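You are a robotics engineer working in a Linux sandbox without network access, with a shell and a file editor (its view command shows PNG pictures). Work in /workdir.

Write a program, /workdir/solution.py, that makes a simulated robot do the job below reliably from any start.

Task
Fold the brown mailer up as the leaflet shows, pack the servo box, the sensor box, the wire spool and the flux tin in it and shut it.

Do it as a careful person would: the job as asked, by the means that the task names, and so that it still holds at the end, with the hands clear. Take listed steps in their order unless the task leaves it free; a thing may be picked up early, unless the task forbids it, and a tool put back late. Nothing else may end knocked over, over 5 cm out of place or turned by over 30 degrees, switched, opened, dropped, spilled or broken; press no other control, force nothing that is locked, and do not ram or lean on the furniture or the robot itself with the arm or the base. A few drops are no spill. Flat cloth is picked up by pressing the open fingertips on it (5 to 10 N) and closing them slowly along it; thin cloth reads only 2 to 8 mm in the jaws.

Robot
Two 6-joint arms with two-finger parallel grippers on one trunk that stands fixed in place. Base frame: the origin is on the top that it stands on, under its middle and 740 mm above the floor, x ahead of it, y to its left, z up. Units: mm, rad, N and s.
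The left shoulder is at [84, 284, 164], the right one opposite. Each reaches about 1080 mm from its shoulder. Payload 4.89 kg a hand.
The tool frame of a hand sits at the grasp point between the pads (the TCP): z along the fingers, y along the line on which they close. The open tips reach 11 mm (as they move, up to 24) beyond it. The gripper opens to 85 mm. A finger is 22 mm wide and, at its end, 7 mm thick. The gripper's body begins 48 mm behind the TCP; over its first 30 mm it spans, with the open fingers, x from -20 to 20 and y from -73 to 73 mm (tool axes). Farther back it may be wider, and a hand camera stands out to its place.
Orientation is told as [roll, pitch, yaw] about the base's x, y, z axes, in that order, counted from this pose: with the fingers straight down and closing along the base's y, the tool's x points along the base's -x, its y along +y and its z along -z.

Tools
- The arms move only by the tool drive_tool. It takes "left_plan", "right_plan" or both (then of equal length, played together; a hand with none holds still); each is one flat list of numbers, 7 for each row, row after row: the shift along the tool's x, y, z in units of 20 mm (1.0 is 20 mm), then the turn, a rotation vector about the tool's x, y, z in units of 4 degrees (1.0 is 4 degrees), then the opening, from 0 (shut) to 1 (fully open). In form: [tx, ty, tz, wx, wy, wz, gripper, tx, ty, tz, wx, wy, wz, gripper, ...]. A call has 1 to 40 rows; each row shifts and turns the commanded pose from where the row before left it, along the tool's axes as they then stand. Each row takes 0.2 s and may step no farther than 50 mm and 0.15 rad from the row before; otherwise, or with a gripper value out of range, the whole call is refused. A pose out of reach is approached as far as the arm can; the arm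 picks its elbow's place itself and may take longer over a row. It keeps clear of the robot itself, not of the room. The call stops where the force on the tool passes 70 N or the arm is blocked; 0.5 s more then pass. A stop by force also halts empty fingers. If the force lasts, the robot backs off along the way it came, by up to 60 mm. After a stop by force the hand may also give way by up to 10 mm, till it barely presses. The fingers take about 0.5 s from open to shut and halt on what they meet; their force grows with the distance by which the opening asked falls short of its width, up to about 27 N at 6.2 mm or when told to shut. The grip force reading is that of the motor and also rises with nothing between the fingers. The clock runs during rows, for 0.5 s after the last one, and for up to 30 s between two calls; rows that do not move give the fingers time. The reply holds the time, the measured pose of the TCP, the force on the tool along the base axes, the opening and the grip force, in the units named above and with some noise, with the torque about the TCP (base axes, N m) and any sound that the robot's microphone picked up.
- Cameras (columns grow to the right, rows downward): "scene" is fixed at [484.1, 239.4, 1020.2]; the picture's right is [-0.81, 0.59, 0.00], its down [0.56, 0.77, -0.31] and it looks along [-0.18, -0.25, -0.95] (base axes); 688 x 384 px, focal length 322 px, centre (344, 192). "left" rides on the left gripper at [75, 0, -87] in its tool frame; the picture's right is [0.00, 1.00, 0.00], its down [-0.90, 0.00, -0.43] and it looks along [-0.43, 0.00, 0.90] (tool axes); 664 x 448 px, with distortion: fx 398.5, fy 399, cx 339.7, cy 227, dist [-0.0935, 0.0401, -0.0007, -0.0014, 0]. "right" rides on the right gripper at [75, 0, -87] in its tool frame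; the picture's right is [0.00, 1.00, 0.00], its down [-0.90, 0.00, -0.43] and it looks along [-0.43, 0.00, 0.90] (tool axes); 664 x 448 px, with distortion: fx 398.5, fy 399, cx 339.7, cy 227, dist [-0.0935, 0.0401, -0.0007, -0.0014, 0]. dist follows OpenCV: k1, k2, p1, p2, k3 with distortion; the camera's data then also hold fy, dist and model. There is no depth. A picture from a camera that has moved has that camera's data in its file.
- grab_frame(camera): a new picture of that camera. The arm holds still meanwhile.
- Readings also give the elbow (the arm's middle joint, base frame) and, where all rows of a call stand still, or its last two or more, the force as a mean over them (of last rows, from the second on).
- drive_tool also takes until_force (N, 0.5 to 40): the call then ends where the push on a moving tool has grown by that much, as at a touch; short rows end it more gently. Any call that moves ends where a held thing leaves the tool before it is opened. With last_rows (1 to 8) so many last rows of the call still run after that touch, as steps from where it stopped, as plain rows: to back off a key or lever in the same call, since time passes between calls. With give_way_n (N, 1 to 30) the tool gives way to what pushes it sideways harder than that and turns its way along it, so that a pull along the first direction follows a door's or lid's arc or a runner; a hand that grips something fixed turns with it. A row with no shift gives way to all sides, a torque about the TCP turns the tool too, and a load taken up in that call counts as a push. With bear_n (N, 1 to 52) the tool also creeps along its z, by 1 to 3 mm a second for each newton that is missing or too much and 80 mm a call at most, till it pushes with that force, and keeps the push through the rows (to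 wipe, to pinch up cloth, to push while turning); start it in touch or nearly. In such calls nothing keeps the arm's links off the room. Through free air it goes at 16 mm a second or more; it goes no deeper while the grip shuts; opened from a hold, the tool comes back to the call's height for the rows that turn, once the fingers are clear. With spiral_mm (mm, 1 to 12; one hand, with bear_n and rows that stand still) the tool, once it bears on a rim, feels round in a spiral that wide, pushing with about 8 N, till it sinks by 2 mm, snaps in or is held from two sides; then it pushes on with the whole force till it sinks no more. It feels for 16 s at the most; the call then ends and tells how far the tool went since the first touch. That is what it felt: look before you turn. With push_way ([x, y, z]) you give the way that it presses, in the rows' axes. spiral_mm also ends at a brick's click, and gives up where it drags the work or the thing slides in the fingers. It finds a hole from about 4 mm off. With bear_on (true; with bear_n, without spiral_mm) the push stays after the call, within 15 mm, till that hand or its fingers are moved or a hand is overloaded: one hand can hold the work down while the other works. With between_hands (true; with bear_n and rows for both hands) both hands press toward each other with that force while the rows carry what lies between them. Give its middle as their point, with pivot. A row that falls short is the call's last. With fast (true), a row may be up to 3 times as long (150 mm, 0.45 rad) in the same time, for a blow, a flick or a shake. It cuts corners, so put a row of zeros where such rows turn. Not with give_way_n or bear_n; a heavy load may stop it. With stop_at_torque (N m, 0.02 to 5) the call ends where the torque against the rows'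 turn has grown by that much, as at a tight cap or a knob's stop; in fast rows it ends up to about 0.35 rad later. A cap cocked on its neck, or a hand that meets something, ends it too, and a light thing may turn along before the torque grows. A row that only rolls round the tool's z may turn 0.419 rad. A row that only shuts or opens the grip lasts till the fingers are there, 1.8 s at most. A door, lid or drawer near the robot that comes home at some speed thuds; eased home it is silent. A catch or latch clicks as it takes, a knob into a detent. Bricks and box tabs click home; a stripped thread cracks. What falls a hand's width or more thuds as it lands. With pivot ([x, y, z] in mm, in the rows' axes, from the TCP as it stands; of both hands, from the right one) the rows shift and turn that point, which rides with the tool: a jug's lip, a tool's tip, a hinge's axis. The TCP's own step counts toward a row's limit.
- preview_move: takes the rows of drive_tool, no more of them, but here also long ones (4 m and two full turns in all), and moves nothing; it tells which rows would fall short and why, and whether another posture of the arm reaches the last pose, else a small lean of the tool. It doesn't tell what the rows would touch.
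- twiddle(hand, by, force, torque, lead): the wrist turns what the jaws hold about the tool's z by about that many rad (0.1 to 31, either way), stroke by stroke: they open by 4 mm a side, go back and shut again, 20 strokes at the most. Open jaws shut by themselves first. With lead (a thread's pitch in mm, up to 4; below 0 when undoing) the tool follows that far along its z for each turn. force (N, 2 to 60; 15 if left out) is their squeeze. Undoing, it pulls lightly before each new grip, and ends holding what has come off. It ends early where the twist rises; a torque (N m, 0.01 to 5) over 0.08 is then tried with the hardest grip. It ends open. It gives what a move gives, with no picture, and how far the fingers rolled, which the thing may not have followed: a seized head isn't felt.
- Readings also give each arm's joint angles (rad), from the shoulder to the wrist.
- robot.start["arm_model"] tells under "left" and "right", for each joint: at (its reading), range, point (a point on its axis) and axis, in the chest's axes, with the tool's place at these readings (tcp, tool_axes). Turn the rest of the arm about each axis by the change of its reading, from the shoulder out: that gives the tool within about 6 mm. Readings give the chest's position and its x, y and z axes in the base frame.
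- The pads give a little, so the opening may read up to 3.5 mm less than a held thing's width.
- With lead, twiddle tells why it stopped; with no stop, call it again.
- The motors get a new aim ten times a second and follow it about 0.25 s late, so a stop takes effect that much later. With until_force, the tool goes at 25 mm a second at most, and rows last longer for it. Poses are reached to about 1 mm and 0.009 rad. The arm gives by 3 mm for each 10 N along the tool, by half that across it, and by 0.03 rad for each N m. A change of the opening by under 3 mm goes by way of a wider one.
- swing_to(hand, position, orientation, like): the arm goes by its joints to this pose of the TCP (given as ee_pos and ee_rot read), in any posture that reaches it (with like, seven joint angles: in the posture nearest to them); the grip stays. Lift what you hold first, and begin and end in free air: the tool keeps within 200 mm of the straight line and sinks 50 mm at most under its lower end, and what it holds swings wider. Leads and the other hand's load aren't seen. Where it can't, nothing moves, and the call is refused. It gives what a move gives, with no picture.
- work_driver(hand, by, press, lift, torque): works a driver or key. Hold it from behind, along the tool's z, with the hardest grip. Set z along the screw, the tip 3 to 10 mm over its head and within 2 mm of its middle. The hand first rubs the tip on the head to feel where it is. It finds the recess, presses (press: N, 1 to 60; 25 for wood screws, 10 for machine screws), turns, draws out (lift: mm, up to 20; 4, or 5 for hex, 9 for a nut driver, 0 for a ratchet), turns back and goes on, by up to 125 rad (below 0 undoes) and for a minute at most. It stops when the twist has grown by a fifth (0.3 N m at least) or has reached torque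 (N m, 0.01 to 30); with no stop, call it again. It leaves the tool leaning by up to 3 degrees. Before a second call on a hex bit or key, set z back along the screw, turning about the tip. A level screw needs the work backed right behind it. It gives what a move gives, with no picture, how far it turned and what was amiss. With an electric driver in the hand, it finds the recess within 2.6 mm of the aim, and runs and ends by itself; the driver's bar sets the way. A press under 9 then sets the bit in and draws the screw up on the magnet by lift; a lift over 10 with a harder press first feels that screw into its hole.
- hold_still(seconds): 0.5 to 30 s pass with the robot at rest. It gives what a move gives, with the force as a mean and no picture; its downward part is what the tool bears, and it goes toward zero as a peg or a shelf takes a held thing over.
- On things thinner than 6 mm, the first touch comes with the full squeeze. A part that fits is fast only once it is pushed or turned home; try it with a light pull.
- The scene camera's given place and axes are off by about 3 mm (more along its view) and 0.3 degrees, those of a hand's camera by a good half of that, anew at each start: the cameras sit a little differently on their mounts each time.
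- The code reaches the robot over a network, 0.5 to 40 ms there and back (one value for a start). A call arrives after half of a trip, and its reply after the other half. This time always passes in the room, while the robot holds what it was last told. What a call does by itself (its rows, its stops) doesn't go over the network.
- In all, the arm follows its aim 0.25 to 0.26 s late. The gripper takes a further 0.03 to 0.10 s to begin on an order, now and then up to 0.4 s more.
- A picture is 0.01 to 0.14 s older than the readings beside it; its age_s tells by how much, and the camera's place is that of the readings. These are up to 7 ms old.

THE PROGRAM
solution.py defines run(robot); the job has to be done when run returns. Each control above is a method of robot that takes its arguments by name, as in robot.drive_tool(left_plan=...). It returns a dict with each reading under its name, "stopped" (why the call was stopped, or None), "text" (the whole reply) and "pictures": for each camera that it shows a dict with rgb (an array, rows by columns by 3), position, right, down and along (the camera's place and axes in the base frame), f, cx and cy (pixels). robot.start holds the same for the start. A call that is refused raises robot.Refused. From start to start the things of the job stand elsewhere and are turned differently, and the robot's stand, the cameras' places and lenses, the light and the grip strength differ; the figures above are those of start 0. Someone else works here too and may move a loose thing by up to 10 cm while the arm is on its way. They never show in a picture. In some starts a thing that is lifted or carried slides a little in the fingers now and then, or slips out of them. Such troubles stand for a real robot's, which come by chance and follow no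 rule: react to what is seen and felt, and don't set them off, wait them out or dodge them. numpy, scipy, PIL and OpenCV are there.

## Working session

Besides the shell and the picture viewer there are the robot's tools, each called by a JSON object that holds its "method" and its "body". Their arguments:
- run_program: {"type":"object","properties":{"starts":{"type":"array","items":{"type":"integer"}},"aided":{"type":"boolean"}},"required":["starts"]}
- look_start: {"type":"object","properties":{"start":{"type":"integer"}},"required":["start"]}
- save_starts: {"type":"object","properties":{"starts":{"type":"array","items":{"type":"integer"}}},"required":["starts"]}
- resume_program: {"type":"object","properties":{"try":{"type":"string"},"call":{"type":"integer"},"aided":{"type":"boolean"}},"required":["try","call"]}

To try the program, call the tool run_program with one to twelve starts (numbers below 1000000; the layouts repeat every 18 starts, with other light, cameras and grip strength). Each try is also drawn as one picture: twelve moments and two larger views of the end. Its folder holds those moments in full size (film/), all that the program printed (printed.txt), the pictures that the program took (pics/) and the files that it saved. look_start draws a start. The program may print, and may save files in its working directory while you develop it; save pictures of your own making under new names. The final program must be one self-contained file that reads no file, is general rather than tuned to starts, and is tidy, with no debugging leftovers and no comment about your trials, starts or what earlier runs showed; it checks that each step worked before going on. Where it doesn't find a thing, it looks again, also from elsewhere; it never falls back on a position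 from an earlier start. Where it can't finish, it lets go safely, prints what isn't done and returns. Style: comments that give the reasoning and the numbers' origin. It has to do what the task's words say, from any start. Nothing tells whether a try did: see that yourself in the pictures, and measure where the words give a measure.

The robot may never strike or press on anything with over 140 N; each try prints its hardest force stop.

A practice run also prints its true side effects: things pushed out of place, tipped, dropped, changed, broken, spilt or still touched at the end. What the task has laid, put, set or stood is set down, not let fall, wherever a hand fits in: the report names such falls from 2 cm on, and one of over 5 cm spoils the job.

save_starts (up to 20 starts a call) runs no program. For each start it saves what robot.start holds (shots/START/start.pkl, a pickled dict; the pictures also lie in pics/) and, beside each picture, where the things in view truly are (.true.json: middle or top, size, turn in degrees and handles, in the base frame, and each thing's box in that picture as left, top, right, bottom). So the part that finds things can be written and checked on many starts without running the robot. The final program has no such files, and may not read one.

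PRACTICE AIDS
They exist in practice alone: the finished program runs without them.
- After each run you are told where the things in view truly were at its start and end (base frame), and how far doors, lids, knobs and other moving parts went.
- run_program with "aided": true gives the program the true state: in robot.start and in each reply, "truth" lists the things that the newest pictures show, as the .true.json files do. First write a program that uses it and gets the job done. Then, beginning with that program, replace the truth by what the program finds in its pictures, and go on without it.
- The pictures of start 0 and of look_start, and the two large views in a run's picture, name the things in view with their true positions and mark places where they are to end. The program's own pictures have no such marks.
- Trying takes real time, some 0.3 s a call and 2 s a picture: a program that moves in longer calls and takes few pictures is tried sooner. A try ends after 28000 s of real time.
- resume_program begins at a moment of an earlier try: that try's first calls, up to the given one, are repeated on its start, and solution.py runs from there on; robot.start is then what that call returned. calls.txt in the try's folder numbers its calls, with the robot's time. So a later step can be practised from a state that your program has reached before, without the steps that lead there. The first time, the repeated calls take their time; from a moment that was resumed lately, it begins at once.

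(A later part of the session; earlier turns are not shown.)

{"method": "run_program", "body": {"starts": [143,145,147,150,151,155,158,159]}}

```text
start 143: the program ran to its end; ended at 1238 s after 895 calls; force stops 0; side effects: none; picture: runs/069_start143/film.png
truly, at the start (base frame, mm): brown mailer middle [253.0, -73.0, 2.0], turned 103.0 degrees; brown mailer inside top [249.0, -74.0, 3.0], turned 103.0 degrees; sensor box middle [266.0, 209.0, 17.0], turned -93.0 degrees; wire spool middle [151.0, 203.0, 17.0], turned -87.0 degrees; flux tin middle [261.0, 299.0, 17.0], turned -67.0 degrees; brown mailer right front ear middle [310.0, 58.0, 2.0], turned to -0.0 degrees (shut 90.0, open 0.0); brown mailer front wall middle [336.0, -54.0, 2.0], turned to 0.0 degrees (shut 90.0, open 0.0); packing board middle [208.0, 251.0, 4.0], turned -87.0 degrees; brown mailer left front ear middle [361.0, -166.0, 2.0], turned to -0.0 degrees (shut 90.0, open 0.0); brown mailer right outer wall middle [226.0, 47.0, 2.0], turned to -0.0 degrees (shut 90.0, open 0.0); brown mailer right wall top middle [219.0, 78.0, 2.0], turned to 0.0 degrees (shut 90.0, open 0.0); brown mailer right inner wall middle [212.0, 109.0, 2.0], turned to 0.0 degrees (shut 90.0, open 0.0); brown mailer left outer wall middle [280.0, -192.0, 2.0], turned to -0.0 degrees (shut 90.0, open 0.0); brown mailer left wall top middle [288.0, -224.0, 2.0], turned to 0.0 degrees (shut 90.0, open 0.0); brown mailer right back ear middle [146.0, 20.0, 2.0], turned to 0.0 degrees (shut 90.0, open 0.0); brown mailer back wall middle [170.0, -92.0, 2.0], turned to -0.0 degrees (shut 90.0, open 0.0)
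truly, at the end (base frame, mm): brown mailer middle [238.0, -55.0, 2.0], turned -154.0 degrees; brown mailer inside top [240.0, -59.0, 3.0], turned -154.0 degrees; brown mailer left wall top middle [320.0, -16.0, 59.0], turned to 92.2 degrees (shut 90.0, open 0.0); brown mailer lid middle [239.0, -56.0, 57.0], turned to 92.3 degrees (shut 90.0, open 0.0); brown mailer left lid wing middle [312.0, -22.0, 36.0], turned to 94.4 degrees (shut 90.0, open 0.0); brown mailer left inner wall middle [316.0, -18.0, 31.0], turned to 87.0 degrees (shut 90.0, open 0.0); brown mailer left outer wall middle [323.0, -15.0, 31.0], turned to 89.5 degrees (shut 90.0, open 0.0); brown mailer left back ear middle [333.0, -45.0, 29.0], turned to 89.5 degrees (shut 90.0, open 0.0); brown mailer front wall middle [214.0, -4.0, 30.0], turned to 89.6 degrees (shut 90.0, open 0.0); brown mailer tuck flap middle [215.0, -7.0, 29.0], turned to 87.1 degrees (shut 90.0, open 0.0); brown mailer back wall middle [263.0, -106.0, 31.0], turned to 90.1 degrees (shut 90.0, open 0.0); brown mailer right wall top middle [157.0, -94.0, 59.0], turned to 93.2 degrees (shut 90.0, open 0.0); brown mailer right lid wing middle [166.0, -91.0, 36.0], turned to 92.5 degrees (shut 90.0, open 0.0); brown mailer right inner wall middle [160.0, -92.0, 31.0], turned to 86.1 degrees (shut 90.0, open 0.0); brown mailer right outer wall middle [154.0, -95.0, 31.0], turned to 89.5 degrees (shut 90.0, open 0.0); packing board middle [208.0, 251.0, 4.0], turned -87.0 degrees
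truly, parts that move: brown mailer right front ear turns from 90 (shut) to 0 (open) degrees: -0 at the start, -27.9 to 149.9 on the way, 89.5 at the end; brown mailer front wall turns from 90 (shut) to 0 (open) degrees: 0 at the start, 0 to 146.6 on the way, 89.6 at the end; brown mailer left front ear turns from 90 (shut) to 0 (open) degrees: -0 at the start, -27.9 to 147.5 on the way, 89.5 at the end; brown mailer right outer wall turns from 90 (shut) to 0 (open) degrees: -0 at the start, -0 to 90.3 on the way, 89.5 at the end; brown mailer right wall top turns from 90 (shut) to 0 (open) degrees: 0 at the start, 0 to 99.2 on the way, 93.2 at the end; brown mailer right inner wall turns from 90 (shut) to 0 (open) degrees: 0 at the start, 0 to 110.8 on the way, 86.1 at the end; brown mailer left outer wall turns from 90 (shut) to 0 (open) degrees: -0 at the start, -0 to 90.4 on the way, 89.5 at the end; brown mailer left wall top turns from 90 (shut) to 0 (open) degrees: 0 at the start, 0 to 99.1 on the way, 92.2 at the end
start the front wall
(the mailer does not look as it did)
fold the front wall
start the tuck flap
raise the back wall
fold the back wall
fold the right back ear
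fold the left back ear
fold the right front ear
fold the left front ear
raise the left side
roll the left side in
raise the right side
roll the right side in
pack the servo box
pack the sensor box
pack the wire spool
pack the flux tin
fold the right wing
fold the left wing
bend the tuck flap
tuck the lid in
see that the lid stays down
The mailer is folded, packed and shut.

start 145: the program ran to its end; ended at 1515 s after 1045 calls; force stops 0; side effects: none; picture: runs/069_start145/film.png
truly, at the start (base frame, mm): brown mailer middle [32.0, -217.0, 2.0], turned -38.0 degrees; servo box middle [443.0, -481.0, 17.0], turned 131.0 degrees; brown mailer inside top [34.0, -214.0, 3.0], turned -38.0 degrees; sensor box middle [297.0, -478.0, 17.0], turned 121.0 degrees; wire spool middle [389.0, -409.0, 17.0], turned 127.0 degrees; flux tin middle [351.0, -550.0, 17.0], turned 147.0 degrees; mailer leaflet middle [367.0, 54.0, 133.0], turned -42.0 degrees; brown mailer right lid wing middle [218.0, -147.0, 2.0], turned to 0.0 degrees (shut 90.0, open 0.0); brown mailer tuck flap middle [186.0, -21.0, 2.0], turned to -0.0 degrees (shut 90.0, open 0.0)
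truly, at the end (base frame, mm): brown mailer middle [493.0, -277.0, 2.0], turned -26.0 degrees; brown mailer left wall top middle [412.0, -238.0, 59.0], turned to 92.3 degrees (shut 90.0, open 0.0); brown mailer lid middle [495.0, -274.0, 57.0], turned to 93.7 degrees (shut 90.0, open 0.0); brown mailer left lid wing middle [423.0, -240.0, 36.0], turned to 95.6 degrees (shut 90.0, open 0.0); brown mailer left inner wall middle [415.0, -240.0, 31.0], turned to 87.0 degrees (shut 90.0, open 0.0); brown mailer left outer wall middle [409.0, -236.0, 31.0], turned to 89.5 degrees (shut 90.0, open 0.0); brown mailer left back ear middle [426.0, -209.0, 30.0], turned to 89.5 degrees (shut 90.0, open 0.0); brown mailer back wall middle [518.0, -225.0, 31.0], turned to 88.6 degrees (shut 90.0, open 0.0); brown mailer tuck flap middle [471.0, -324.0, 29.0], turned to 85.6 degrees (shut 90.0, open 0.0); brown mailer front wall middle [469.0, -328.0, 30.0], turned to 90.4 degrees (shut 90.0, open 0.0); brown mailer right wall top middle [575.0, -316.0, 59.0], turned to 92.4 degrees (shut 90.0, open 0.0); brown mailer right lid wing middle [567.0, -309.0, 36.0], turned to 94.8 degrees (shut 90.0, open 0.0); brown mailer right inner wall middle [571.0, -314.0, 31.0], turned to 86.9 degrees (shut 90.0, open 0.0); brown mailer right outer wall middle [578.0, -317.0, 31.0], turned to 89.5 degrees (shut 90.0, open 0.0); brown mailer right back ear middle [589.0, -287.0, 30.0], turned to 89.5 degrees (shut 90.0, open 0.0); packing board middle [368.0, -481.0, 4.0], turned 127.0 degrees
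truly, parts that move: brown mailer right lid wing turns from 90 (shut) to 0 (open) degrees: 0 at the start, 0 to 159.4 on the way, 94.8 at the end; brown mailer tuck flap turns from 90 (shut) to 0 (open) degrees: -0 at the start, -0 to 118 on the way, 85.6 at the end; brown mailer back wall turns from 90 (shut) to 0 (open) degrees: -0 at the start, -0.1 to 140.3 on the way, 88.6 at the end; brown mailer right back ear turns from 90 (shut) to 0 (open) degrees: 0 at the start, -11.5 to 146.9 on the way, 89.5 at the end; brown mailer lid turns from 90 (shut) to 0 (open) degrees: -0 at the start, -48 to 93.8 on the way, 93.7 at the end; brown mailer right outer wall turns from 90 (shut) to 0 (open) degrees: -0 at the start, -0 to 90.1 on the way, 89.5 at the end; brown mailer right wall top turns from 90 (shut) to 0 (open) degrees: 0 at the start, 0 to 99 on the way, 92.4 at the end; brown mailer right inner wall turns from 90 (shut) to 0 (open) degrees: 0 at the start, 0 to 109.8 on the way, 86.9 at the end
start the tuck flap
(the left arm would fall short on its way)
start the front wall
fold the front wall
(the mailer does not look as it did)
raise the back wall
fold the back wall
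fold the right back ear
fold the right front ear
fold the left back ear
fold the left front ear
raise the left side
roll the left side in
raise the right side
roll the right side in
pack the servo box
pack the sensor box
pack the wire spool
pack the flux tin
fold the right wing
fold the left wing
bend the tuck flap
tuck the lid in
see that the lid stays down
The mailer is folded, packed and shut.

start 147: the program ran to its end; ended at 1151 s after 863 calls; force stops 0; side effects: none; picture: runs/069_start147/film.png
truly, at the start (base frame, mm): brown mailer middle [302.0, -85.0, 2.0], turned 120.0 degrees; servo box middle [269.0, 204.0, 17.0], turned 36.0 degrees; brown mailer inside top [298.0, -87.0, 3.0], turned 120.0 degrees; sensor box middle [284.0, 349.0, 17.0], turned 26.0 degrees; wire spool middle [345.0, 252.0, 17.0], turned 32.0 degrees; flux tin middle [208.0, 301.0, 17.0], turned 52.0 degrees; brown mailer front wall middle [375.0, -42.0, 2.0], turned to 0.0 degrees (shut 90.0, open 0.0); brown mailer left front ear middle [432.0, -142.0, 2.0], turned to -0.0 degrees (shut 90.0, open 0.0); brown mailer right front ear middle [317.0, 57.0, 2.0], turned to -0.0 degrees (shut 90.0, open 0.0); brown mailer left outer wall middle [363.0, -191.0, 2.0], turned to -0.0 degrees (shut 90.0, open 0.0); brown mailer left wall top middle [379.0, -219.0, 2.0], turned to 0.0 degrees (shut 90.0, open 0.0); packing board middle [275.0, 279.0, 4.0], turned 32.0 degrees; brown mailer right outer wall middle [240.0, 21.0, 2.0], turned to -0.0 degrees (shut 90.0, open 0.0); brown mailer left inner wall middle [395.0, -246.0, 2.0], turned to 0.0 degrees (shut 90.0, open 0.0); brown mailer right wall top middle [224.0, 49.0, 2.0], turned to 0.0 degrees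 (shut 90.0, open 0.0); brown mailer back wall middle [228.0, -128.0, 2.0], turned to -0.0 degrees (shut 90.0, open 0.0)
truly, at the end (base frame, mm): brown mailer middle [237.0, -51.0, 2.0], turned -44.0 degrees; brown mailer right wall top middle [302.0, -114.0, 60.0], turned to 89.2 degrees (shut 90.0, open 0.0); brown mailer right lid wing middle [296.0, -105.0, 36.0], turned to 94.2 degrees (shut 90.0, open 0.0); brown mailer right outer wall middle [305.0, -116.0, 31.0], turned to 89.5 degrees (shut 90.0, open 0.0); brown mailer right inner wall middle [299.0, -111.0, 31.0], turned to 90.1 degrees (shut 90.0, open 0.0); brown mailer lid middle [238.0, -50.0, 57.0], turned to 92.8 degrees (shut 90.0, open 0.0); brown mailer front wall middle [198.0, -92.0, 30.0], turned to 90.5 degrees (shut 90.0, open 0.0); brown mailer tuck flap middle [200.0, -90.0, 29.0], turned to 86.6 degrees (shut 90.0, open 0.0); brown mailer back wall middle [276.0, -10.0, 31.0], turned to 89.6 degrees (shut 90.0, open 0.0); brown mailer left wall top middle [171.0, 11.0, 60.0], turned to 90.1 degrees (shut 90.0, open 0.0); brown mailer left lid wing middle [180.0, 5.0, 36.0], turned to 94.4 degrees (shut 90.0, open 0.0); brown mailer left inner wall middle [174.0, 8.0, 31.0], turned to 89.2 degrees (shut 90.0, open 0.0); brown mailer left outer wall middle [169.0, 13.0, 31.0], turned to 89.5 degrees (shut 90.0, open 0.0)
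truly, parts that move: brown mailer front wall turns from 90 (shut) to 0 (open) degrees: 0 at the start, 0 to 147.4 on the way, 90.5 at the end; brown mailer left front ear turns from 90 (shut) to 0 (open) degrees: -0 at the start, -29.9 to 148.5 on the way, 89.5 at the end; brown mailer right front ear turns from 90 (shut) to 0 (open) degrees: -0 at the start, -29.9 to 148.6 on the way, 89.5 at the end; brown mailer left outer wall turns from 90 (shut) to 0 (open) degrees: -0 at the start, -0 to 90.2 on the way, 89.5 at the end; brown mailer left wall top turns from 90 (shut) to 0 (open) degrees: 0 at the start, 0 to 99.1 on the way, 90.1 at the end; brown mailer right outer wall turns from 90 (shut) to 0 (open) degrees: -0 at the start, -0 to 90.4 on the way, 89.5 at the end; brown mailer left inner wall turns from 90 (shut) to 0 (open) degrees: 0 at the start, 0 to 110.2 on the way, 89.2 at the end; brown mailer right wall top turns from 90 (shut) to 0 (open) degrees: 0 at the start, 0 to 99.1 on the way, 89.2 at the end
start the front wall
fold the front wall
start the tuck flap
raise the back wall
fold the back wall
fold the left back ear
fold the left front ear
fold the right back ear
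fold the right front ear
raise the right side
roll the right side in
raise the left side
roll the left side in
pack the servo box
pack the sensor box
pack the wire spool
pack the flux tin
fold the left wing
fold the right wing
bend the tuck flap
tuck the lid in
see that the lid stays down
The mailer is folded, packed and shut.

start 150: the program ran to its end; ended at 1182 s after 856 calls; force stops 0; side effects: none; picture: runs/069_start150/film.png
truly, at the start (base frame, mm): brown mailer middle [213.0, -89.0, 2.0], turned 70.0 degrees; servo box middle [183.0, 296.0, 17.0], turned -7.0 degrees; brown mailer inside top [209.0, -88.0, 3.0], turned 70.0 degrees; sensor box middle [293.0, 392.0, 17.0], turned -17.0 degrees; wire spool middle [271.0, 279.0, 17.0], turned -11.0 degrees; flux tin middle [205.0, 409.0, 17.0], turned 9.0 degrees; packing board middle [238.0, 346.0, 4.0], turned -11.0 degrees; brown mailer right front ear middle [332.0, -11.0, 2.0], turned to -0.0 degrees (shut 90.0, open 0.0); brown mailer right inner wall middle [278.0, 86.0, 2.0], turned to 0.0 degrees (shut 90.0, open 0.0); brown mailer right wall top middle [267.0, 56.0, 2.0], turned to 0.0 degrees (shut 90.0, open 0.0); brown mailer right outer wall middle [256.0, 25.0, 2.0], turned to -0.0 degrees (shut 90.0, open 0.0); brown mailer front wall middle [293.0, -119.0, 2.0], turned to 0.0 degrees (shut 90.0, open 0.0); brown mailer right back ear middle [174.0, 48.0, 2.0], turned to 0.0 degrees (shut 90.0, open 0.0)
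truly, at the end (base frame, mm): brown mailer middle [240.0, -131.0, 2.0], turned -21.0 degrees; brown mailer right wall top middle [324.0, -164.0, 59.0], turned to 93.3 degrees (shut 90.0, open 0.0); brown mailer right outer wall middle [327.0, -165.0, 31.0], turned to 89.5 degrees (shut 90.0, open 0.0); brown mailer right front ear middle [312.0, -195.0, 30.0], turned to 89.5 degrees (shut 90.0, open 0.0); brown mailer right lid wing middle [316.0, -156.0, 36.0], turned to 94.3 degrees (shut 90.0, open 0.0); brown mailer right inner wall middle [320.0, -163.0, 31.0], turned to 86.0 degrees (shut 90.0, open 0.0); brown mailer right back ear middle [336.0, -133.0, 30.0], turned to 89.5 degrees (shut 90.0, open 0.0); brown mailer lid middle [241.0, -127.0, 57.0], turned to 95.2 degrees (shut 90.0, open 0.0); brown mailer left wall top middle [156.0, -98.0, 59.0], turned to 92.8 degrees (shut 90.0, open 0.0); brown mailer tuck flap middle [221.0, -179.0, 29.0], turned to 83.8 degrees (shut 90.0, open 0.0); brown mailer front wall middle [218.0, -185.0, 30.0], turned to 87.3 degrees (shut 90.0, open 0.0); brown mailer back wall middle [261.0, -77.0, 31.0], turned to 87.2 degrees (shut 90.0, open 0.0); brown mailer left lid wing middle [166.0, -97.0, 36.0], turned to 93.2 degrees (shut 90.0, open 0.0); brown mailer left inner wall middle [159.0, -99.0, 31.0], turned to 86.4 degrees (shut 90.0, open 0.0); brown mailer left outer wall middle [153.0, -97.0, 31.0], turned to 89.5 degrees (shut 90.0, open 0.0); brown mailer left back ear middle [168.0, -67.0, 30.0], turned to 89.5 degrees (shut 90.0, open 0.0)
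truly, parts that move: brown mailer right front ear turns from 90 (shut) to 0 (open) degrees: -0 at the start, -30.8 to 150.9 on the way, 89.5 at the end; brown mailer right inner wall turns from 90 (shut) to 0 (open) degrees: 0 at the start, 0 to 110.1 on the way, 86 at the end; brown mailer right wall top turns from 90 (shut) to 0 (open) degrees: 0 at the start, -0.7 to 98.7 on the way, 93.3 at the end; brown mailer right outer wall turns from 90 (shut) to 0 (open) degrees: -0 at the start, -0 to 90.4 on the way, 89.5 at the end; brown mailer front wall turns from 90 (shut) to 0 (open) degrees: 0 at the start, 0 to 147.6 on the way, 87.3 at the end; brown mailer right back ear turns from 90 (shut) to 0 (open) degrees: 0 at the start, -9.9 to 148.4 on the way, 89.5 at the end; brown mailer left outer wall turns from 90 (shut) to 0 (open) degrees: -0 at the start, -0 to 90.4 on the way, 89.5 at the end; brown mailer left wall top turns from 90 (shut) to 0 (open) degrees: 0 at the start, 0 to 99 on the way, 92.8 at the end
start the front wall
(the mailer does not look as it did)
fold the front wall
start the tuck flap
raise the back wall
fold the back wall
fold the right back ear
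fold the right front ear
fold the left back ear
fold the left front ear
raise the left side
roll the left side in
raise the right side
roll the right side in
pack the servo box
pack the sensor box
(the sensor box is not in the fingers)
pack the wire spool
pack the flux tin
fold the right wing
fold the left wing
bend the tuck flap
tuck the lid in
see that the lid stays down
The mailer is folded, packed and shut.

start 151: the program ran to its end; ended at 1216 s after 913 calls; force stops 0; side effects: none; picture: runs/069_start151/film.png
truly, at the start (base frame, mm): brown mailer middle [212.0, -92.0, 2.0], turned 62.0 degrees; servo box middle [186.0, 205.0, 17.0], turned 103.0 degrees; brown mailer inside top [209.0, -90.0, 3.0], turned 62.0 degrees; wire spool middle [172.0, 294.0, 17.0], turned 99.0 degrees; flux tin middle [73.0, 187.0, 17.0], turned 119.0 degrees; brown mailer right front ear middle [340.0, -29.0, 2.0], turned to -0.0 degrees (shut 90.0, open 0.0); brown mailer right inner wall middle [298.0, 74.0, 2.0], turned to 0.0 degrees (shut 90.0, open 0.0); brown mailer right wall top middle [284.0, 46.0, 2.0], turned to 0.0 degrees (shut 90.0, open 0.0); brown mailer right outer wall middle [269.0, 17.0, 2.0], turned to -0.0 degrees (shut 90.0, open 0.0); packing board middle [120.0, 240.0, 4.0], turned 99.0 degrees; brown mailer front wall middle [288.0, -131.0, 2.0], turned to 0.0 degrees (shut 90.0, open 0.0); brown mailer right back ear middle [191.0, 49.0, 2.0], turned to 0.0 degrees (shut 90.0, open 0.0)
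truly, at the end (base frame, mm): brown mailer middle [238.0, 40.0, 2.0], turned -135.0 degrees; brown mailer left wall top middle [302.0, 104.0, 60.0], turned to 91.0 degrees (shut 90.0, open 0.0); brown mailer lid middle [241.0, 38.0, 57.0], turned to 94.2 degrees (shut 90.0, open 0.0); brown mailer right wall top middle [175.0, -24.0, 60.0], turned to 88.4 degrees (shut 90.0, open 0.0); brown mailer left lid wing middle [298.0, 95.0, 36.0], turned to 92.5 degrees (shut 90.0, open 0.0); brown mailer left outer wall middle [304.0, 106.0, 31.0], turned to 89.5 degrees (shut 90.0, open 0.0); brown mailer left inner wall middle [299.0, 101.0, 31.0], turned to 88.3 degrees (shut 90.0, open 0.0); brown mailer left front ear middle [279.0, 126.0, 29.0], turned to 89.5 degrees (shut 90.0, open 0.0); brown mailer back wall middle [279.0, 0.0, 31.0], turned to 88.2 degrees (shut 90.0, open 0.0); brown mailer right lid wing middle [184.0, -20.0, 36.0], turned to 93.6 degrees (shut 90.0, open 0.0); brown mailer tuck flap middle [201.0, 77.0, 29.0], turned to 85.0 degrees (shut 90.0, open 0.0); brown mailer front wall middle [198.0, 80.0, 30.0], turned to 90.1 degrees (shut 90.0, open 0.0); brown mailer right inner wall middle [178.0, -21.0, 31.0], turned to 90.9 degrees (shut 90.0, open 0.0); brown mailer right outer wall middle [173.0, -27.0, 31.0], turned to 89.5 degrees (shut 90.0, open 0.0); brown mailer right front ear middle [153.0, -2.0, 29.0], turned to 89.5 degrees (shut 90.0, open 0.0); packing board middle [120.0, 240.0, 4.0], turned 99.0 degrees
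truly, parts that move: brown mailer right front ear turns from 90 (shut) to 0 (open) degrees: -0 at the start, -27.9 to 150.2 on the way, 89.5 at the end; brown mailer right inner wall turns from 90 (shut) to 0 (open) degrees: 0 at the start, 0 to 109.6 on the way, 90.9 at the end; brown mailer right wall top turns from 90 (shut) to 0 (open) degrees: 0 at the start, -0.9 to 99 on the way, 88.4 at the end; brown mailer right outer wall turns from 90 (shut) to 0 (open) degrees: -0 at the start, -0.1 to 90.4 on the way, 89.5 at the end; brown mailer front wall turns from 90 (shut) to 0 (open) degrees: 0 at the start, 0 to 146.8 on the way, 90.1 at the end; brown mailer right back ear turns from 90 (shut) to 0 (open) degrees: 0 at the start, -13.5 to 148.5 on the way, 89.5 at the end; brown mailer right lid wing turns from 90 (shut) to 0 (open) degrees: 0 at the start, 0 to 157.4 on the way, 93.6 at the end; brown mailer back wall turns from 90 (shut) to 0 (open) degrees: -0 at the start, -0 to 141.3 on the way, 88.2 at the end
start the front wall
fold the front wall
start the tuck flap
raise the back wall
fold the back wall
fold the right back ear
fold the right front ear
fold the left front ear
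fold the left back ear
raise the left side
roll the left side in
raise the right side
roll the right side in
pack the servo box
pack the sensor box
pack the wire spool
pack the flux tin
(the flux tin does not show where it was)
fold the right wing
fold the left wing
bend the tuck flap
tuck the lid in
see that the lid stays down
The mailer is folded, packed and shut.

start 155: the program ran to its end; ended at 1328 s after 955 calls; force stops 0; side effects: none; picture: runs/069_start155/film.png
truly, at the start (base frame, mm): brown mailer middle [126.0, 80.0, 2.0], turned -87.0 degrees; servo box middle [312.0, -266.0, 17.0], turned 170.0 degrees; brown mailer inside top [130.0, 81.0, 3.0], turned -87.0 degrees; sensor box middle [197.0, -355.0, 17.0], turned 160.0 degrees; wire spool middle [225.0, -244.0, 17.0], turned 166.0 degrees; flux tin middle [284.0, -377.0, 17.0], turned -174.0 degrees; packing board middle [254.0, -313.0, 4.0], turned 166.0 degrees; mailer leaflet middle [528.0, 144.0, 133.0], turned -100.0 degrees; brown mailer tuck flap middle [375.0, 93.0, 2.0], turned to -0.0 degrees (shut 90.0, open 0.0); brown mailer right lid wing middle [301.0, -14.0, 2.0], turned to 0.0 degrees (shut 90.0, open 0.0); brown mailer lid middle [295.0, 89.0, 2.0], turned to -0.0 degrees (shut 90.0, open 0.0)
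truly, at the end (base frame, mm): brown mailer middle [309.0, 158.0, 2.0], turned -81.0 degrees; brown mailer right wall top middle [323.0, 69.0, 60.0], turned to 87.5 degrees (shut 90.0, open 0.0); brown mailer lid middle [310.0, 158.0, 57.0], turned to 91.7 degrees (shut 90.0, open 0.0); brown mailer left wall top middle [295.0, 247.0, 60.0], turned to 90.6 degrees (shut 90.0, open 0.0); brown mailer right lid wing middle [322.0, 79.0, 36.0], turned to 93.6 degrees (shut 90.0, open 0.0); brown mailer right outer wall middle [323.0, 66.0, 31.0], turned to 89.5 degrees (shut 90.0, open 0.0); brown mailer right inner wall middle [322.0, 73.0, 31.0], turned to 91.8 degrees (shut 90.0, open 0.0); brown mailer back wall middle [364.0, 167.0, 31.0], turned to 90.7 degrees (shut 90.0, open 0.0); brown mailer right front ear middle [291.0, 64.0, 29.0], turned to 89.5 degrees (shut 90.0, open 0.0); brown mailer left lid wing middle [297.0, 239.0, 36.0], turned to 91.6 degrees (shut 90.0, open 0.0); brown mailer front wall middle [253.0, 150.0, 30.0], turned to 89.6 degrees (shut 90.0, open 0.0); brown mailer tuck flap middle [256.0, 150.0, 29.0], turned to 87.8 degrees (shut 90.0, open 0.0); brown mailer left inner wall middle [296.0, 244.0, 31.0], turned to 88.7 degrees (shut 90.0, open 0.0); brown mailer left outer wall middle [295.0, 251.0, 31.0], turned to 89.5 degrees (shut 90.0, open 0.0); brown mailer left front ear middle [264.0, 242.0, 29.0], turned to 89.5 degrees (shut 90.0, open 0.0); mailer leaflet middle [528.0, 144.0, 133.0], turned -100.0 degrees
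truly, parts that move: brown mailer tuck flap turns from 90 (shut) to 0 (open) degrees: -0 at the start, -0 to 112.5 on the way, 87.8 at the end; brown mailer right lid wing turns from 90 (shut) to 0 (open) degrees: 0 at the start, 0 to 157.6 on the way, 93.6 at the end; brown mailer lid turns from 90 (shut) to 0 (open) degrees: -0 at the start, -56.5 to 91.7 on the way, 91.7 at the end; brown mailer right back ear turns from 90 (shut) to 0 (open) degrees: 0 at the start, -11.1 to 151.4 on the way, 89.5 at the end; brown mailer left lid wing turns from 90 (shut) to 0 (open) degrees: 0 at the start, 0 to 154 on the way, 91.6 at the end; brown mailer left back ear turns from 90 (shut) to 0 (open) degrees: 0 at the start, -25 to 153 on the way, 89.5 at the end; brown mailer back wall turns from 90 (shut) to 0 (open) degrees: -0 at the start, -0.1 to 145.3 on the way, 90.7 at the end; brown mailer left outer wall turns from 90 (shut) to 0 (open) degrees: -0 at the start, -0.1 to 90.4 on the way, 89.5 at the end
start the tuck flap
raise the back wall
fold the back wall
start the front wall
fold the front wall
fold the right back ear
fold the right front ear
fold the left back ear
fold the left front ear
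raise the left side
roll the left side in
raise the right side
roll the right side in
pack the servo box
pack the sensor box
pack the wire spool
pack the flux tin
fold the right wing
fold the left wing
bend the tuck flap
tuck the lid in
see that the lid stays down
The mailer is folded, packed and shut.

start 158: the program ran to its end; ended at 1296 s after 927 calls; force stops 0; side effects: none; picture: runs/069_start158/film.png
truly, at the start (base frame, mm): brown mailer middle [56.0, -205.0, 2.0], turned -65.0 degrees; servo box middle [420.0, -596.0, 17.0], turned 77.0 degrees; brown mailer inside top [60.0, -203.0, 3.0], turned -65.0 degrees; sensor box middle [336.0, -476.0, 17.0], turned 67.0 degrees; wire spool middle [446.0, -510.0, 17.0], turned 73.0 degrees; flux tin middle [310.0, -562.0, 17.0], turned 93.0 degrees; mailer leaflet middle [361.0, 45.0, 133.0], turned -56.0 degrees; brown mailer tuck flap middle [282.0, -99.0, 2.0], turned to -0.0 degrees (shut 90.0, open 0.0); packing board middle [376.0, -535.0, 4.0], turned 73.0 degrees
truly, at the end (base frame, mm): brown mailer middle [436.0, -310.0, 2.0], turned -26.0 degrees; brown mailer left wall top middle [355.0, -271.0, 59.0], turned to 92.2 degrees (shut 90.0, open 0.0); brown mailer lid middle [438.0, -306.0, 57.0], turned to 95.4 degrees (shut 90.0, open 0.0); brown mailer left lid wing middle [365.0, -271.0, 36.0], turned to 93.4 degrees (shut 90.0, open 0.0); brown mailer left inner wall middle [358.0, -273.0, 31.0], turned to 87.0 degrees (shut 90.0, open 0.0); brown mailer left outer wall middle [352.0, -269.0, 31.0], turned to 89.5 degrees (shut 90.0, open 0.0); brown mailer left back ear middle [369.0, -241.0, 30.0], turned to 89.5 degrees (shut 90.0, open 0.0); brown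 mailer back wall middle [461.0, -258.0, 31.0], turned to 87.0 degrees (shut 90.0, open 0.0); brown mailer tuck flap middle [413.0, -357.0, 29.0], turned to 83.7 degrees (shut 90.0, open 0.0); brown mailer front wall middle [411.0, -361.0, 30.0], turned to 89.4 degrees (shut 90.0, open 0.0); brown mailer right wall top middle [517.0, -349.0, 59.0], turned to 92.4 degrees (shut 90.0, open 0.0); brown mailer right lid wing middle [511.0, -341.0, 36.0], turned to 93.7 degrees (shut 90.0, open 0.0); brown mailer right inner wall middle [514.0, -347.0, 31.0], turned to 86.9 degrees (shut 90.0, open 0.0); brown mailer right back ear middle [531.0, -319.0, 30.0], turned to 89.5 degrees (shut 90.0, open 0.0); brown mailer right outer wall middle [520.0, -350.0, 31.0], turned to 89.5 degrees (shut 90.0, open 0.0); mailer leaflet middle [361.0, 45.0, 133.0], turned -56.0 degrees
truly, parts that move: brown mailer tuck flap turns from 90 (shut) to 0 (open) degrees: -0 at the start, -0 to 112.6 on the way, 83.7 at the end; brown mailer right lid wing turns from 90 (shut) to 0 (open) degrees: 0 at the start, 0 to 157.5 on the way, 93.7 at the end; brown mailer lid turns from 90 (shut) to 0 (open) degrees: -0 at the start, -45.2 to 95.4 on the way, 95.4 at the end; brown mailer right back ear turns from 90 (shut) to 0 (open) degrees: 0 at the start, -8.1 to 152.1 on the way, 89.5 at the end; brown mailer back wall turns from 90 (shut) to 0 (open) degrees: -0 at the start, -0.1 to 138.7 on the way, 87 at the end; brown mailer left lid wing turns from 90 (shut) to 0 (open) degrees: 0 at the start, 0 to 156.8 on the way, 93.4 at the end; brown mailer right outer wall turns from 90 (shut) to 0 (open) degrees: -0 at the start, -0 to 90.3 on the way, 89.5 at the end; brown mailer left back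 ear turns from 90 (shut) to 0 (open) degrees: 0 at the start, -8.1 to 157.6 on the way, 89.5 at the end
start the front wall
fold the front wall
start the tuck flap
raise the back wall
fold the back wall
fold the right back ear
fold the right front ear
(the right arm would fall short on its way)
fold the left back ear
fold the left front ear
raise the right side
roll the right side in
raise the left side
roll the left side in
pack the servo box
pack the sensor box
pack the wire spool
pack the flux tin
fold the right wing
fold the left wing
bend the tuck flap
tuck the lid in
see that the lid stays down
The mailer is folded, packed and shut.

start 159: the program ran to its end; ended at 1391 s after 974 calls; force stops 0; side effects: none; picture: runs/069_start159/film.png
truly, at the start (base frame, mm): brown mailer middle [32.0, -207.0, 2.0], turned -16.0 degrees; servo box middle [476.0, -533.0, 17.0], turned 152.0 degrees; brown mailer inside top [34.0, -203.0, 3.0], turned -16.0 degrees; sensor box middle [339.0, -583.0, 17.0], turned 142.0 degrees; wire spool middle [399.0, -485.0, 17.0], turned 148.0 degrees; flux tin middle [415.0, -631.0, 17.0], turned 168.0 degrees; mailer leaflet middle [352.0, 60.0, 133.0], turned -32.0 degrees; brown mailer right lid wing middle [178.0, -71.0, 2.0], turned to 0.0 degrees (shut 90.0, open 0.0); brown mailer right back ear middle [166.0, -157.0, 2.0], turned to 0.0 degrees (shut 90.0, open 0.0); brown mailer right inner wall middle [212.0, -258.0, 2.0], turned to 0.0 degrees (shut 90.0, open 0.0); brown mailer right wall top middle [181.0, -249.0, 2.0], turned to 0.0 degrees (shut 90.0, open 0.0); brown mailer tuck flap middle [100.0, 33.0, 2.0], turned to -0.0 degrees (shut 90.0, open 0.0); brown mailer right outer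 wall middle [150.0, -240.0, 2.0], turned to -0.0 degrees (shut 90.0, open 0.0); brown mailer lid middle [78.0, -44.0, 2.0], turned to -0.0 degrees (shut 90.0, open 0.0); packing board middle [406.0, -560.0, 4.0], turned 148.0 degrees
truly, at the end (base frame, mm): brown mailer middle [481.0, -228.0, 2.0], turned 4.0 degrees; brown mailer left wall top middle [391.0, -234.0, 59.0], turned to 91.2 degrees (shut 90.0, open 0.0); brown mailer lid middle [481.0, -228.0, 57.0], turned to 91.1 degrees (shut 90.0, open 0.0); brown mailer left lid wing middle [400.0, -233.0, 36.0], turned to 94.1 degrees (shut 90.0, open 0.0); brown mailer left inner wall middle [394.0, -234.0, 31.0], turned to 88.1 degrees (shut 90.0, open 0.0); brown mailer left outer wall middle [387.0, -234.0, 31.0], turned to 89.5 degrees (shut 90.0, open 0.0); brown mailer left front ear middle [393.0, -266.0, 30.0], turned to 89.5 degrees (shut 90.0, open 0.0); brown mailer back wall middle [477.0, -173.0, 31.0], turned to 91.3 degrees (shut 90.0, open 0.0); brown mailer front wall middle [484.0, -285.0, 30.0], turned to 89.1 degrees (shut 90.0, open 0.0); brown mailer tuck flap middle [484.0, -282.0, 29.0], turned to 88.4 degrees (shut 90.0, open 0.0); brown mailer right wall top middle [571.0, -223.0, 60.0], turned to 84.0 degrees (shut 90.0, open 0.0); brown mailer right lid wing middle [561.0, -223.0, 36.0], turned to 94.0 degrees (shut 90.0, open 0.0); brown mailer right inner wall middle [567.0, -223.0, 32.0], turned to 95.2 degrees (shut 90.0, open 0.0); brown mailer right outer wall middle [574.0, -223.0, 31.0], turned to 89.5 degrees (shut 90.0, open 0.0); packing board middle [406.0, -560.0, 4.0], turned 148.0 degrees; mailer leaflet middle [352.0, 60.0, 133.0], turned -32.0 degrees
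truly, parts that move: brown mailer right lid wing turns from 90 (shut) to 0 (open) degrees: 0 at the start, 0 to 158.4 on the way, 94 at the end; brown mailer right back ear turns from 90 (shut) to 0 (open) degrees: 0 at the start, -4.8 to 148.4 on the way, 89.5 at the end; brown mailer right inner wall turns from 90 (shut) to 0 (open) degrees: 0 at the start, -0.1 to 109.7 on the way, 95.2 at the end; brown mailer right wall top turns from 90 (shut) to 0 (open) degrees: 0 at the start, -0.1 to 99 on the way, 84 at the end; brown mailer tuck flap turns from 90 (shut) to 0 (open) degrees: -0 at the start, -0 to 118.4 on the way, 88.4 at the end; brown mailer right outer wall turns from 90 (shut) to 0 (open) degrees: -0 at the start, -0 to 90.2 on the way, 89.5 at the end; brown mailer lid turns from 90 (shut) to 0 (open) degrees: -0 at the start, -39.2 to 91.2 on the way, 91.1 at the end; brown mailer back wall turns from 90 (shut) to 0 (open) degrees: -0 at the start, -0 to 137.1 on the way, 91.3 at the end
start the front wall
fold the front wall
start the tuck flap
raise the back wall
fold the back wall
fold the right back ear
fold the right front ear
fold the left back ear
fold the left front ear
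raise the left side
roll the left side in
raise the right side
roll the right side in
pack the servo box
pack the sensor box
pack the wire spool
pack the flux tin
fold the right wing
fold the left wing
bend the tuck flap
(the left hand met nothing to press on)
tuck the lid in
see that the lid stays down
The mailer is folded, packed and shut.
```

```bash
cd /workdir && cmp solution.py dev/solution_069.py && echo same && python3 dev/sheet.py 069 && wc solution.py
```

```text
same
/workdir/runs/069_start143 877_right.png [0.85, 0.51, 0.67, 0.74]
/workdir/runs/069_start145 968_left.png [0.93, 0.93, 0.79, 0.55]
/workdir/runs/069_start147 847_left.png [0.88, 0.83, 0.66, 0.88]
/workdir/runs/069_start150 860_left.png [0.85, 0.52, 0.8, 0.89]
/workdir/runs/069_start151 890_right.png [0.93, 0.94, 0.8, 0.91]
/workdir/runs/069_start155 959_left.png [0.84, 0.51, 0.73, 0.89]
/workdir/runs/069_start158 885_right.png [0.84, 0.74, 0.53, 0.74]
/workdir/runs/069_start159 933_right.png [0.77, 0.58, 0.72, 0.59]
  3339  22716 180624 solution.py
```

View /tmp/sheet.png

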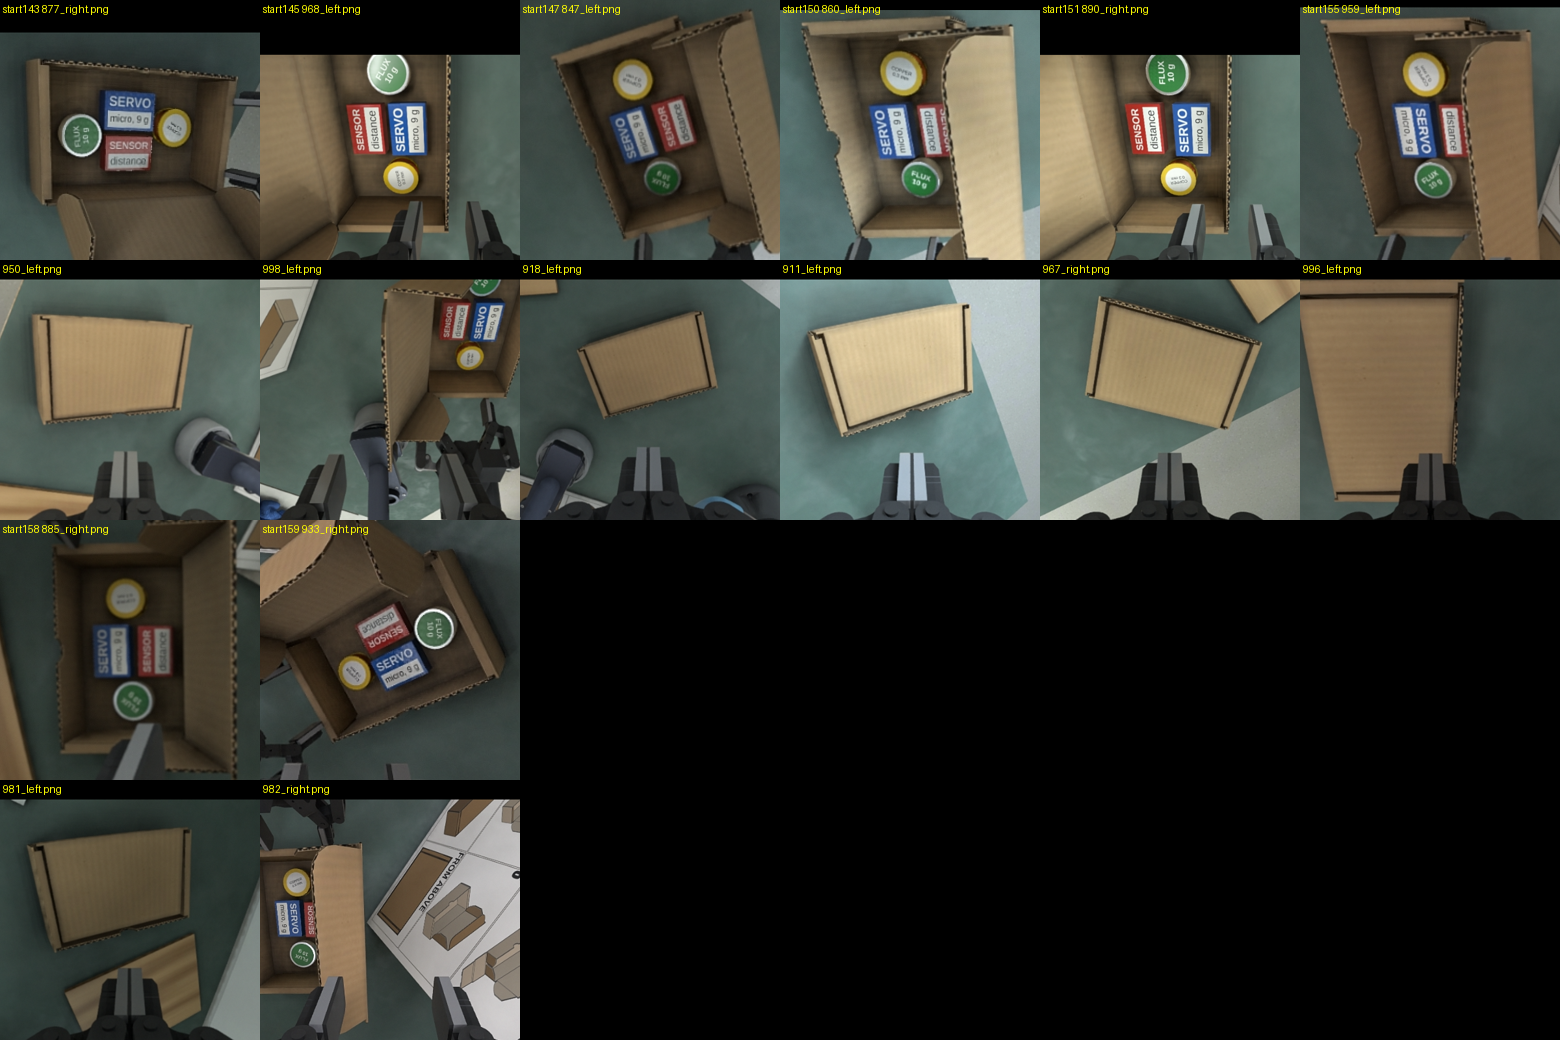

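```bash
cd /workdir && cat dev/sheet.py
```

```text
# sheet.py RUN : for each start the last picture that shows all four things, and the last picture
import sys,glob,json
exec(open('/workdir/dev/solution_059.py').read())
from PIL import Image,ImageDraw
tiles=[]
for d in sorted(glob.glob('/workdir/runs/%s_start*'%sys.argv[1])):
    fs=[f for f in sorted(glob.glob(d+'/pics/*.png')) if 'scene' not in f]
    def load(f):
        j=json.load(open(f[:-3]+'json')); j['rgb']=np.array(Image.open(f).convert('RGB')); return j,View(j,np.zeros((1,3)),np.ones(1),'left',[])
    best=(-1,None,None)
    for f in fs[::-1][:45]:
        j,v=load(f); r=[t.sought(v,lambda p:CARD) for t in things_to_pack()]; n=sum(min(x[0],.5) for x in r)
        if n>best[0]: best=(n,f,r)
        if n>=2: break
    n,f,r=best; j,v=load(f); c=np.r_[np.mean([x[1][:2] for x in r if x[0]>.3],0),20]
    def crop(f,c,txt):
        j,v=load(f); u=v.project(c) if c is not None else np.array([340,170]); h=int(v.focal[0]*135/length(v.eye-c)) if c is not None else 200
        im=Image.open(f).convert('RGB').crop((u[0]-h,u[1]-h,u[0]+h,u[1]+h)).resize((260,260)); ImageDraw.Draw(im).text((3,3),txt,fill='yellow'); return im
    tiles.append((crop(f,c,d.split('_')[-1]+' '+f.split('/')[-1]),crop(fs[-1],None,fs[-1].split('/')[-1])))
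    print(d,f.split('/')[-1],[round(float(x[0]),2) for x in r])
W=6; S=Image.new('RGB',(260*min(W,len(tiles)),520*((len(tiles)+W-1)//W)))
for i,(a,b) in enumerate(tiles): S.paste(a,(260*(i%W),520*(i//W))); S.paste(b,(260*(i%W),520*(i//W)+260))
S.save('/tmp/sheet.png')
```

```bash
cd /workdir && sed -i "s|sorted(glob.glob(d+'/pics/\*.png'))|sorted(glob.glob(d+'/pics/*.png'),key=lambda f:int(f.split('/')[-1].split('_')[0]))|" dev/sheet.py && python3 dev/sheet.py 069 && ls runs/069_start159 runs/069_start159/film
```

```text
/workdir/runs/069_start143 877_right.png [0.85, 0.51, 0.67, 0.74]
/workdir/runs/069_start145 1024_left.png [0.92, 0.93, 0.8, 0.91]
/workdir/runs/069_start147 847_left.png [0.88, 0.83, 0.66, 0.88]
/workdir/runs/069_start150 860_left.png [0.85, 0.52, 0.8, 0.89]
/workdir/runs/069_start151 890_right.png [0.93, 0.94, 0.8, 0.91]
/workdir/runs/069_start155 959_left.png [0.84, 0.51, 0.73, 0.89]
/workdir/runs/069_start158 885_right.png [0.84, 0.74, 0.53, 0.74]
/workdir/runs/069_start159 933_right.png [0.77, 0.58, 0.72, 0.59]
runs/069_start159:
calls.txt
film
film.png
pics
printed.txt
solution.py

runs/069_start159/film:
00_0s.png
01_41s.png
02_108s.png
03_158s.png
04_223s.png
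05_316s.png
06_488s.png
07_670s.png
08_837s.png
09_988s.png
10_1222s.png
11_1391s.png
```

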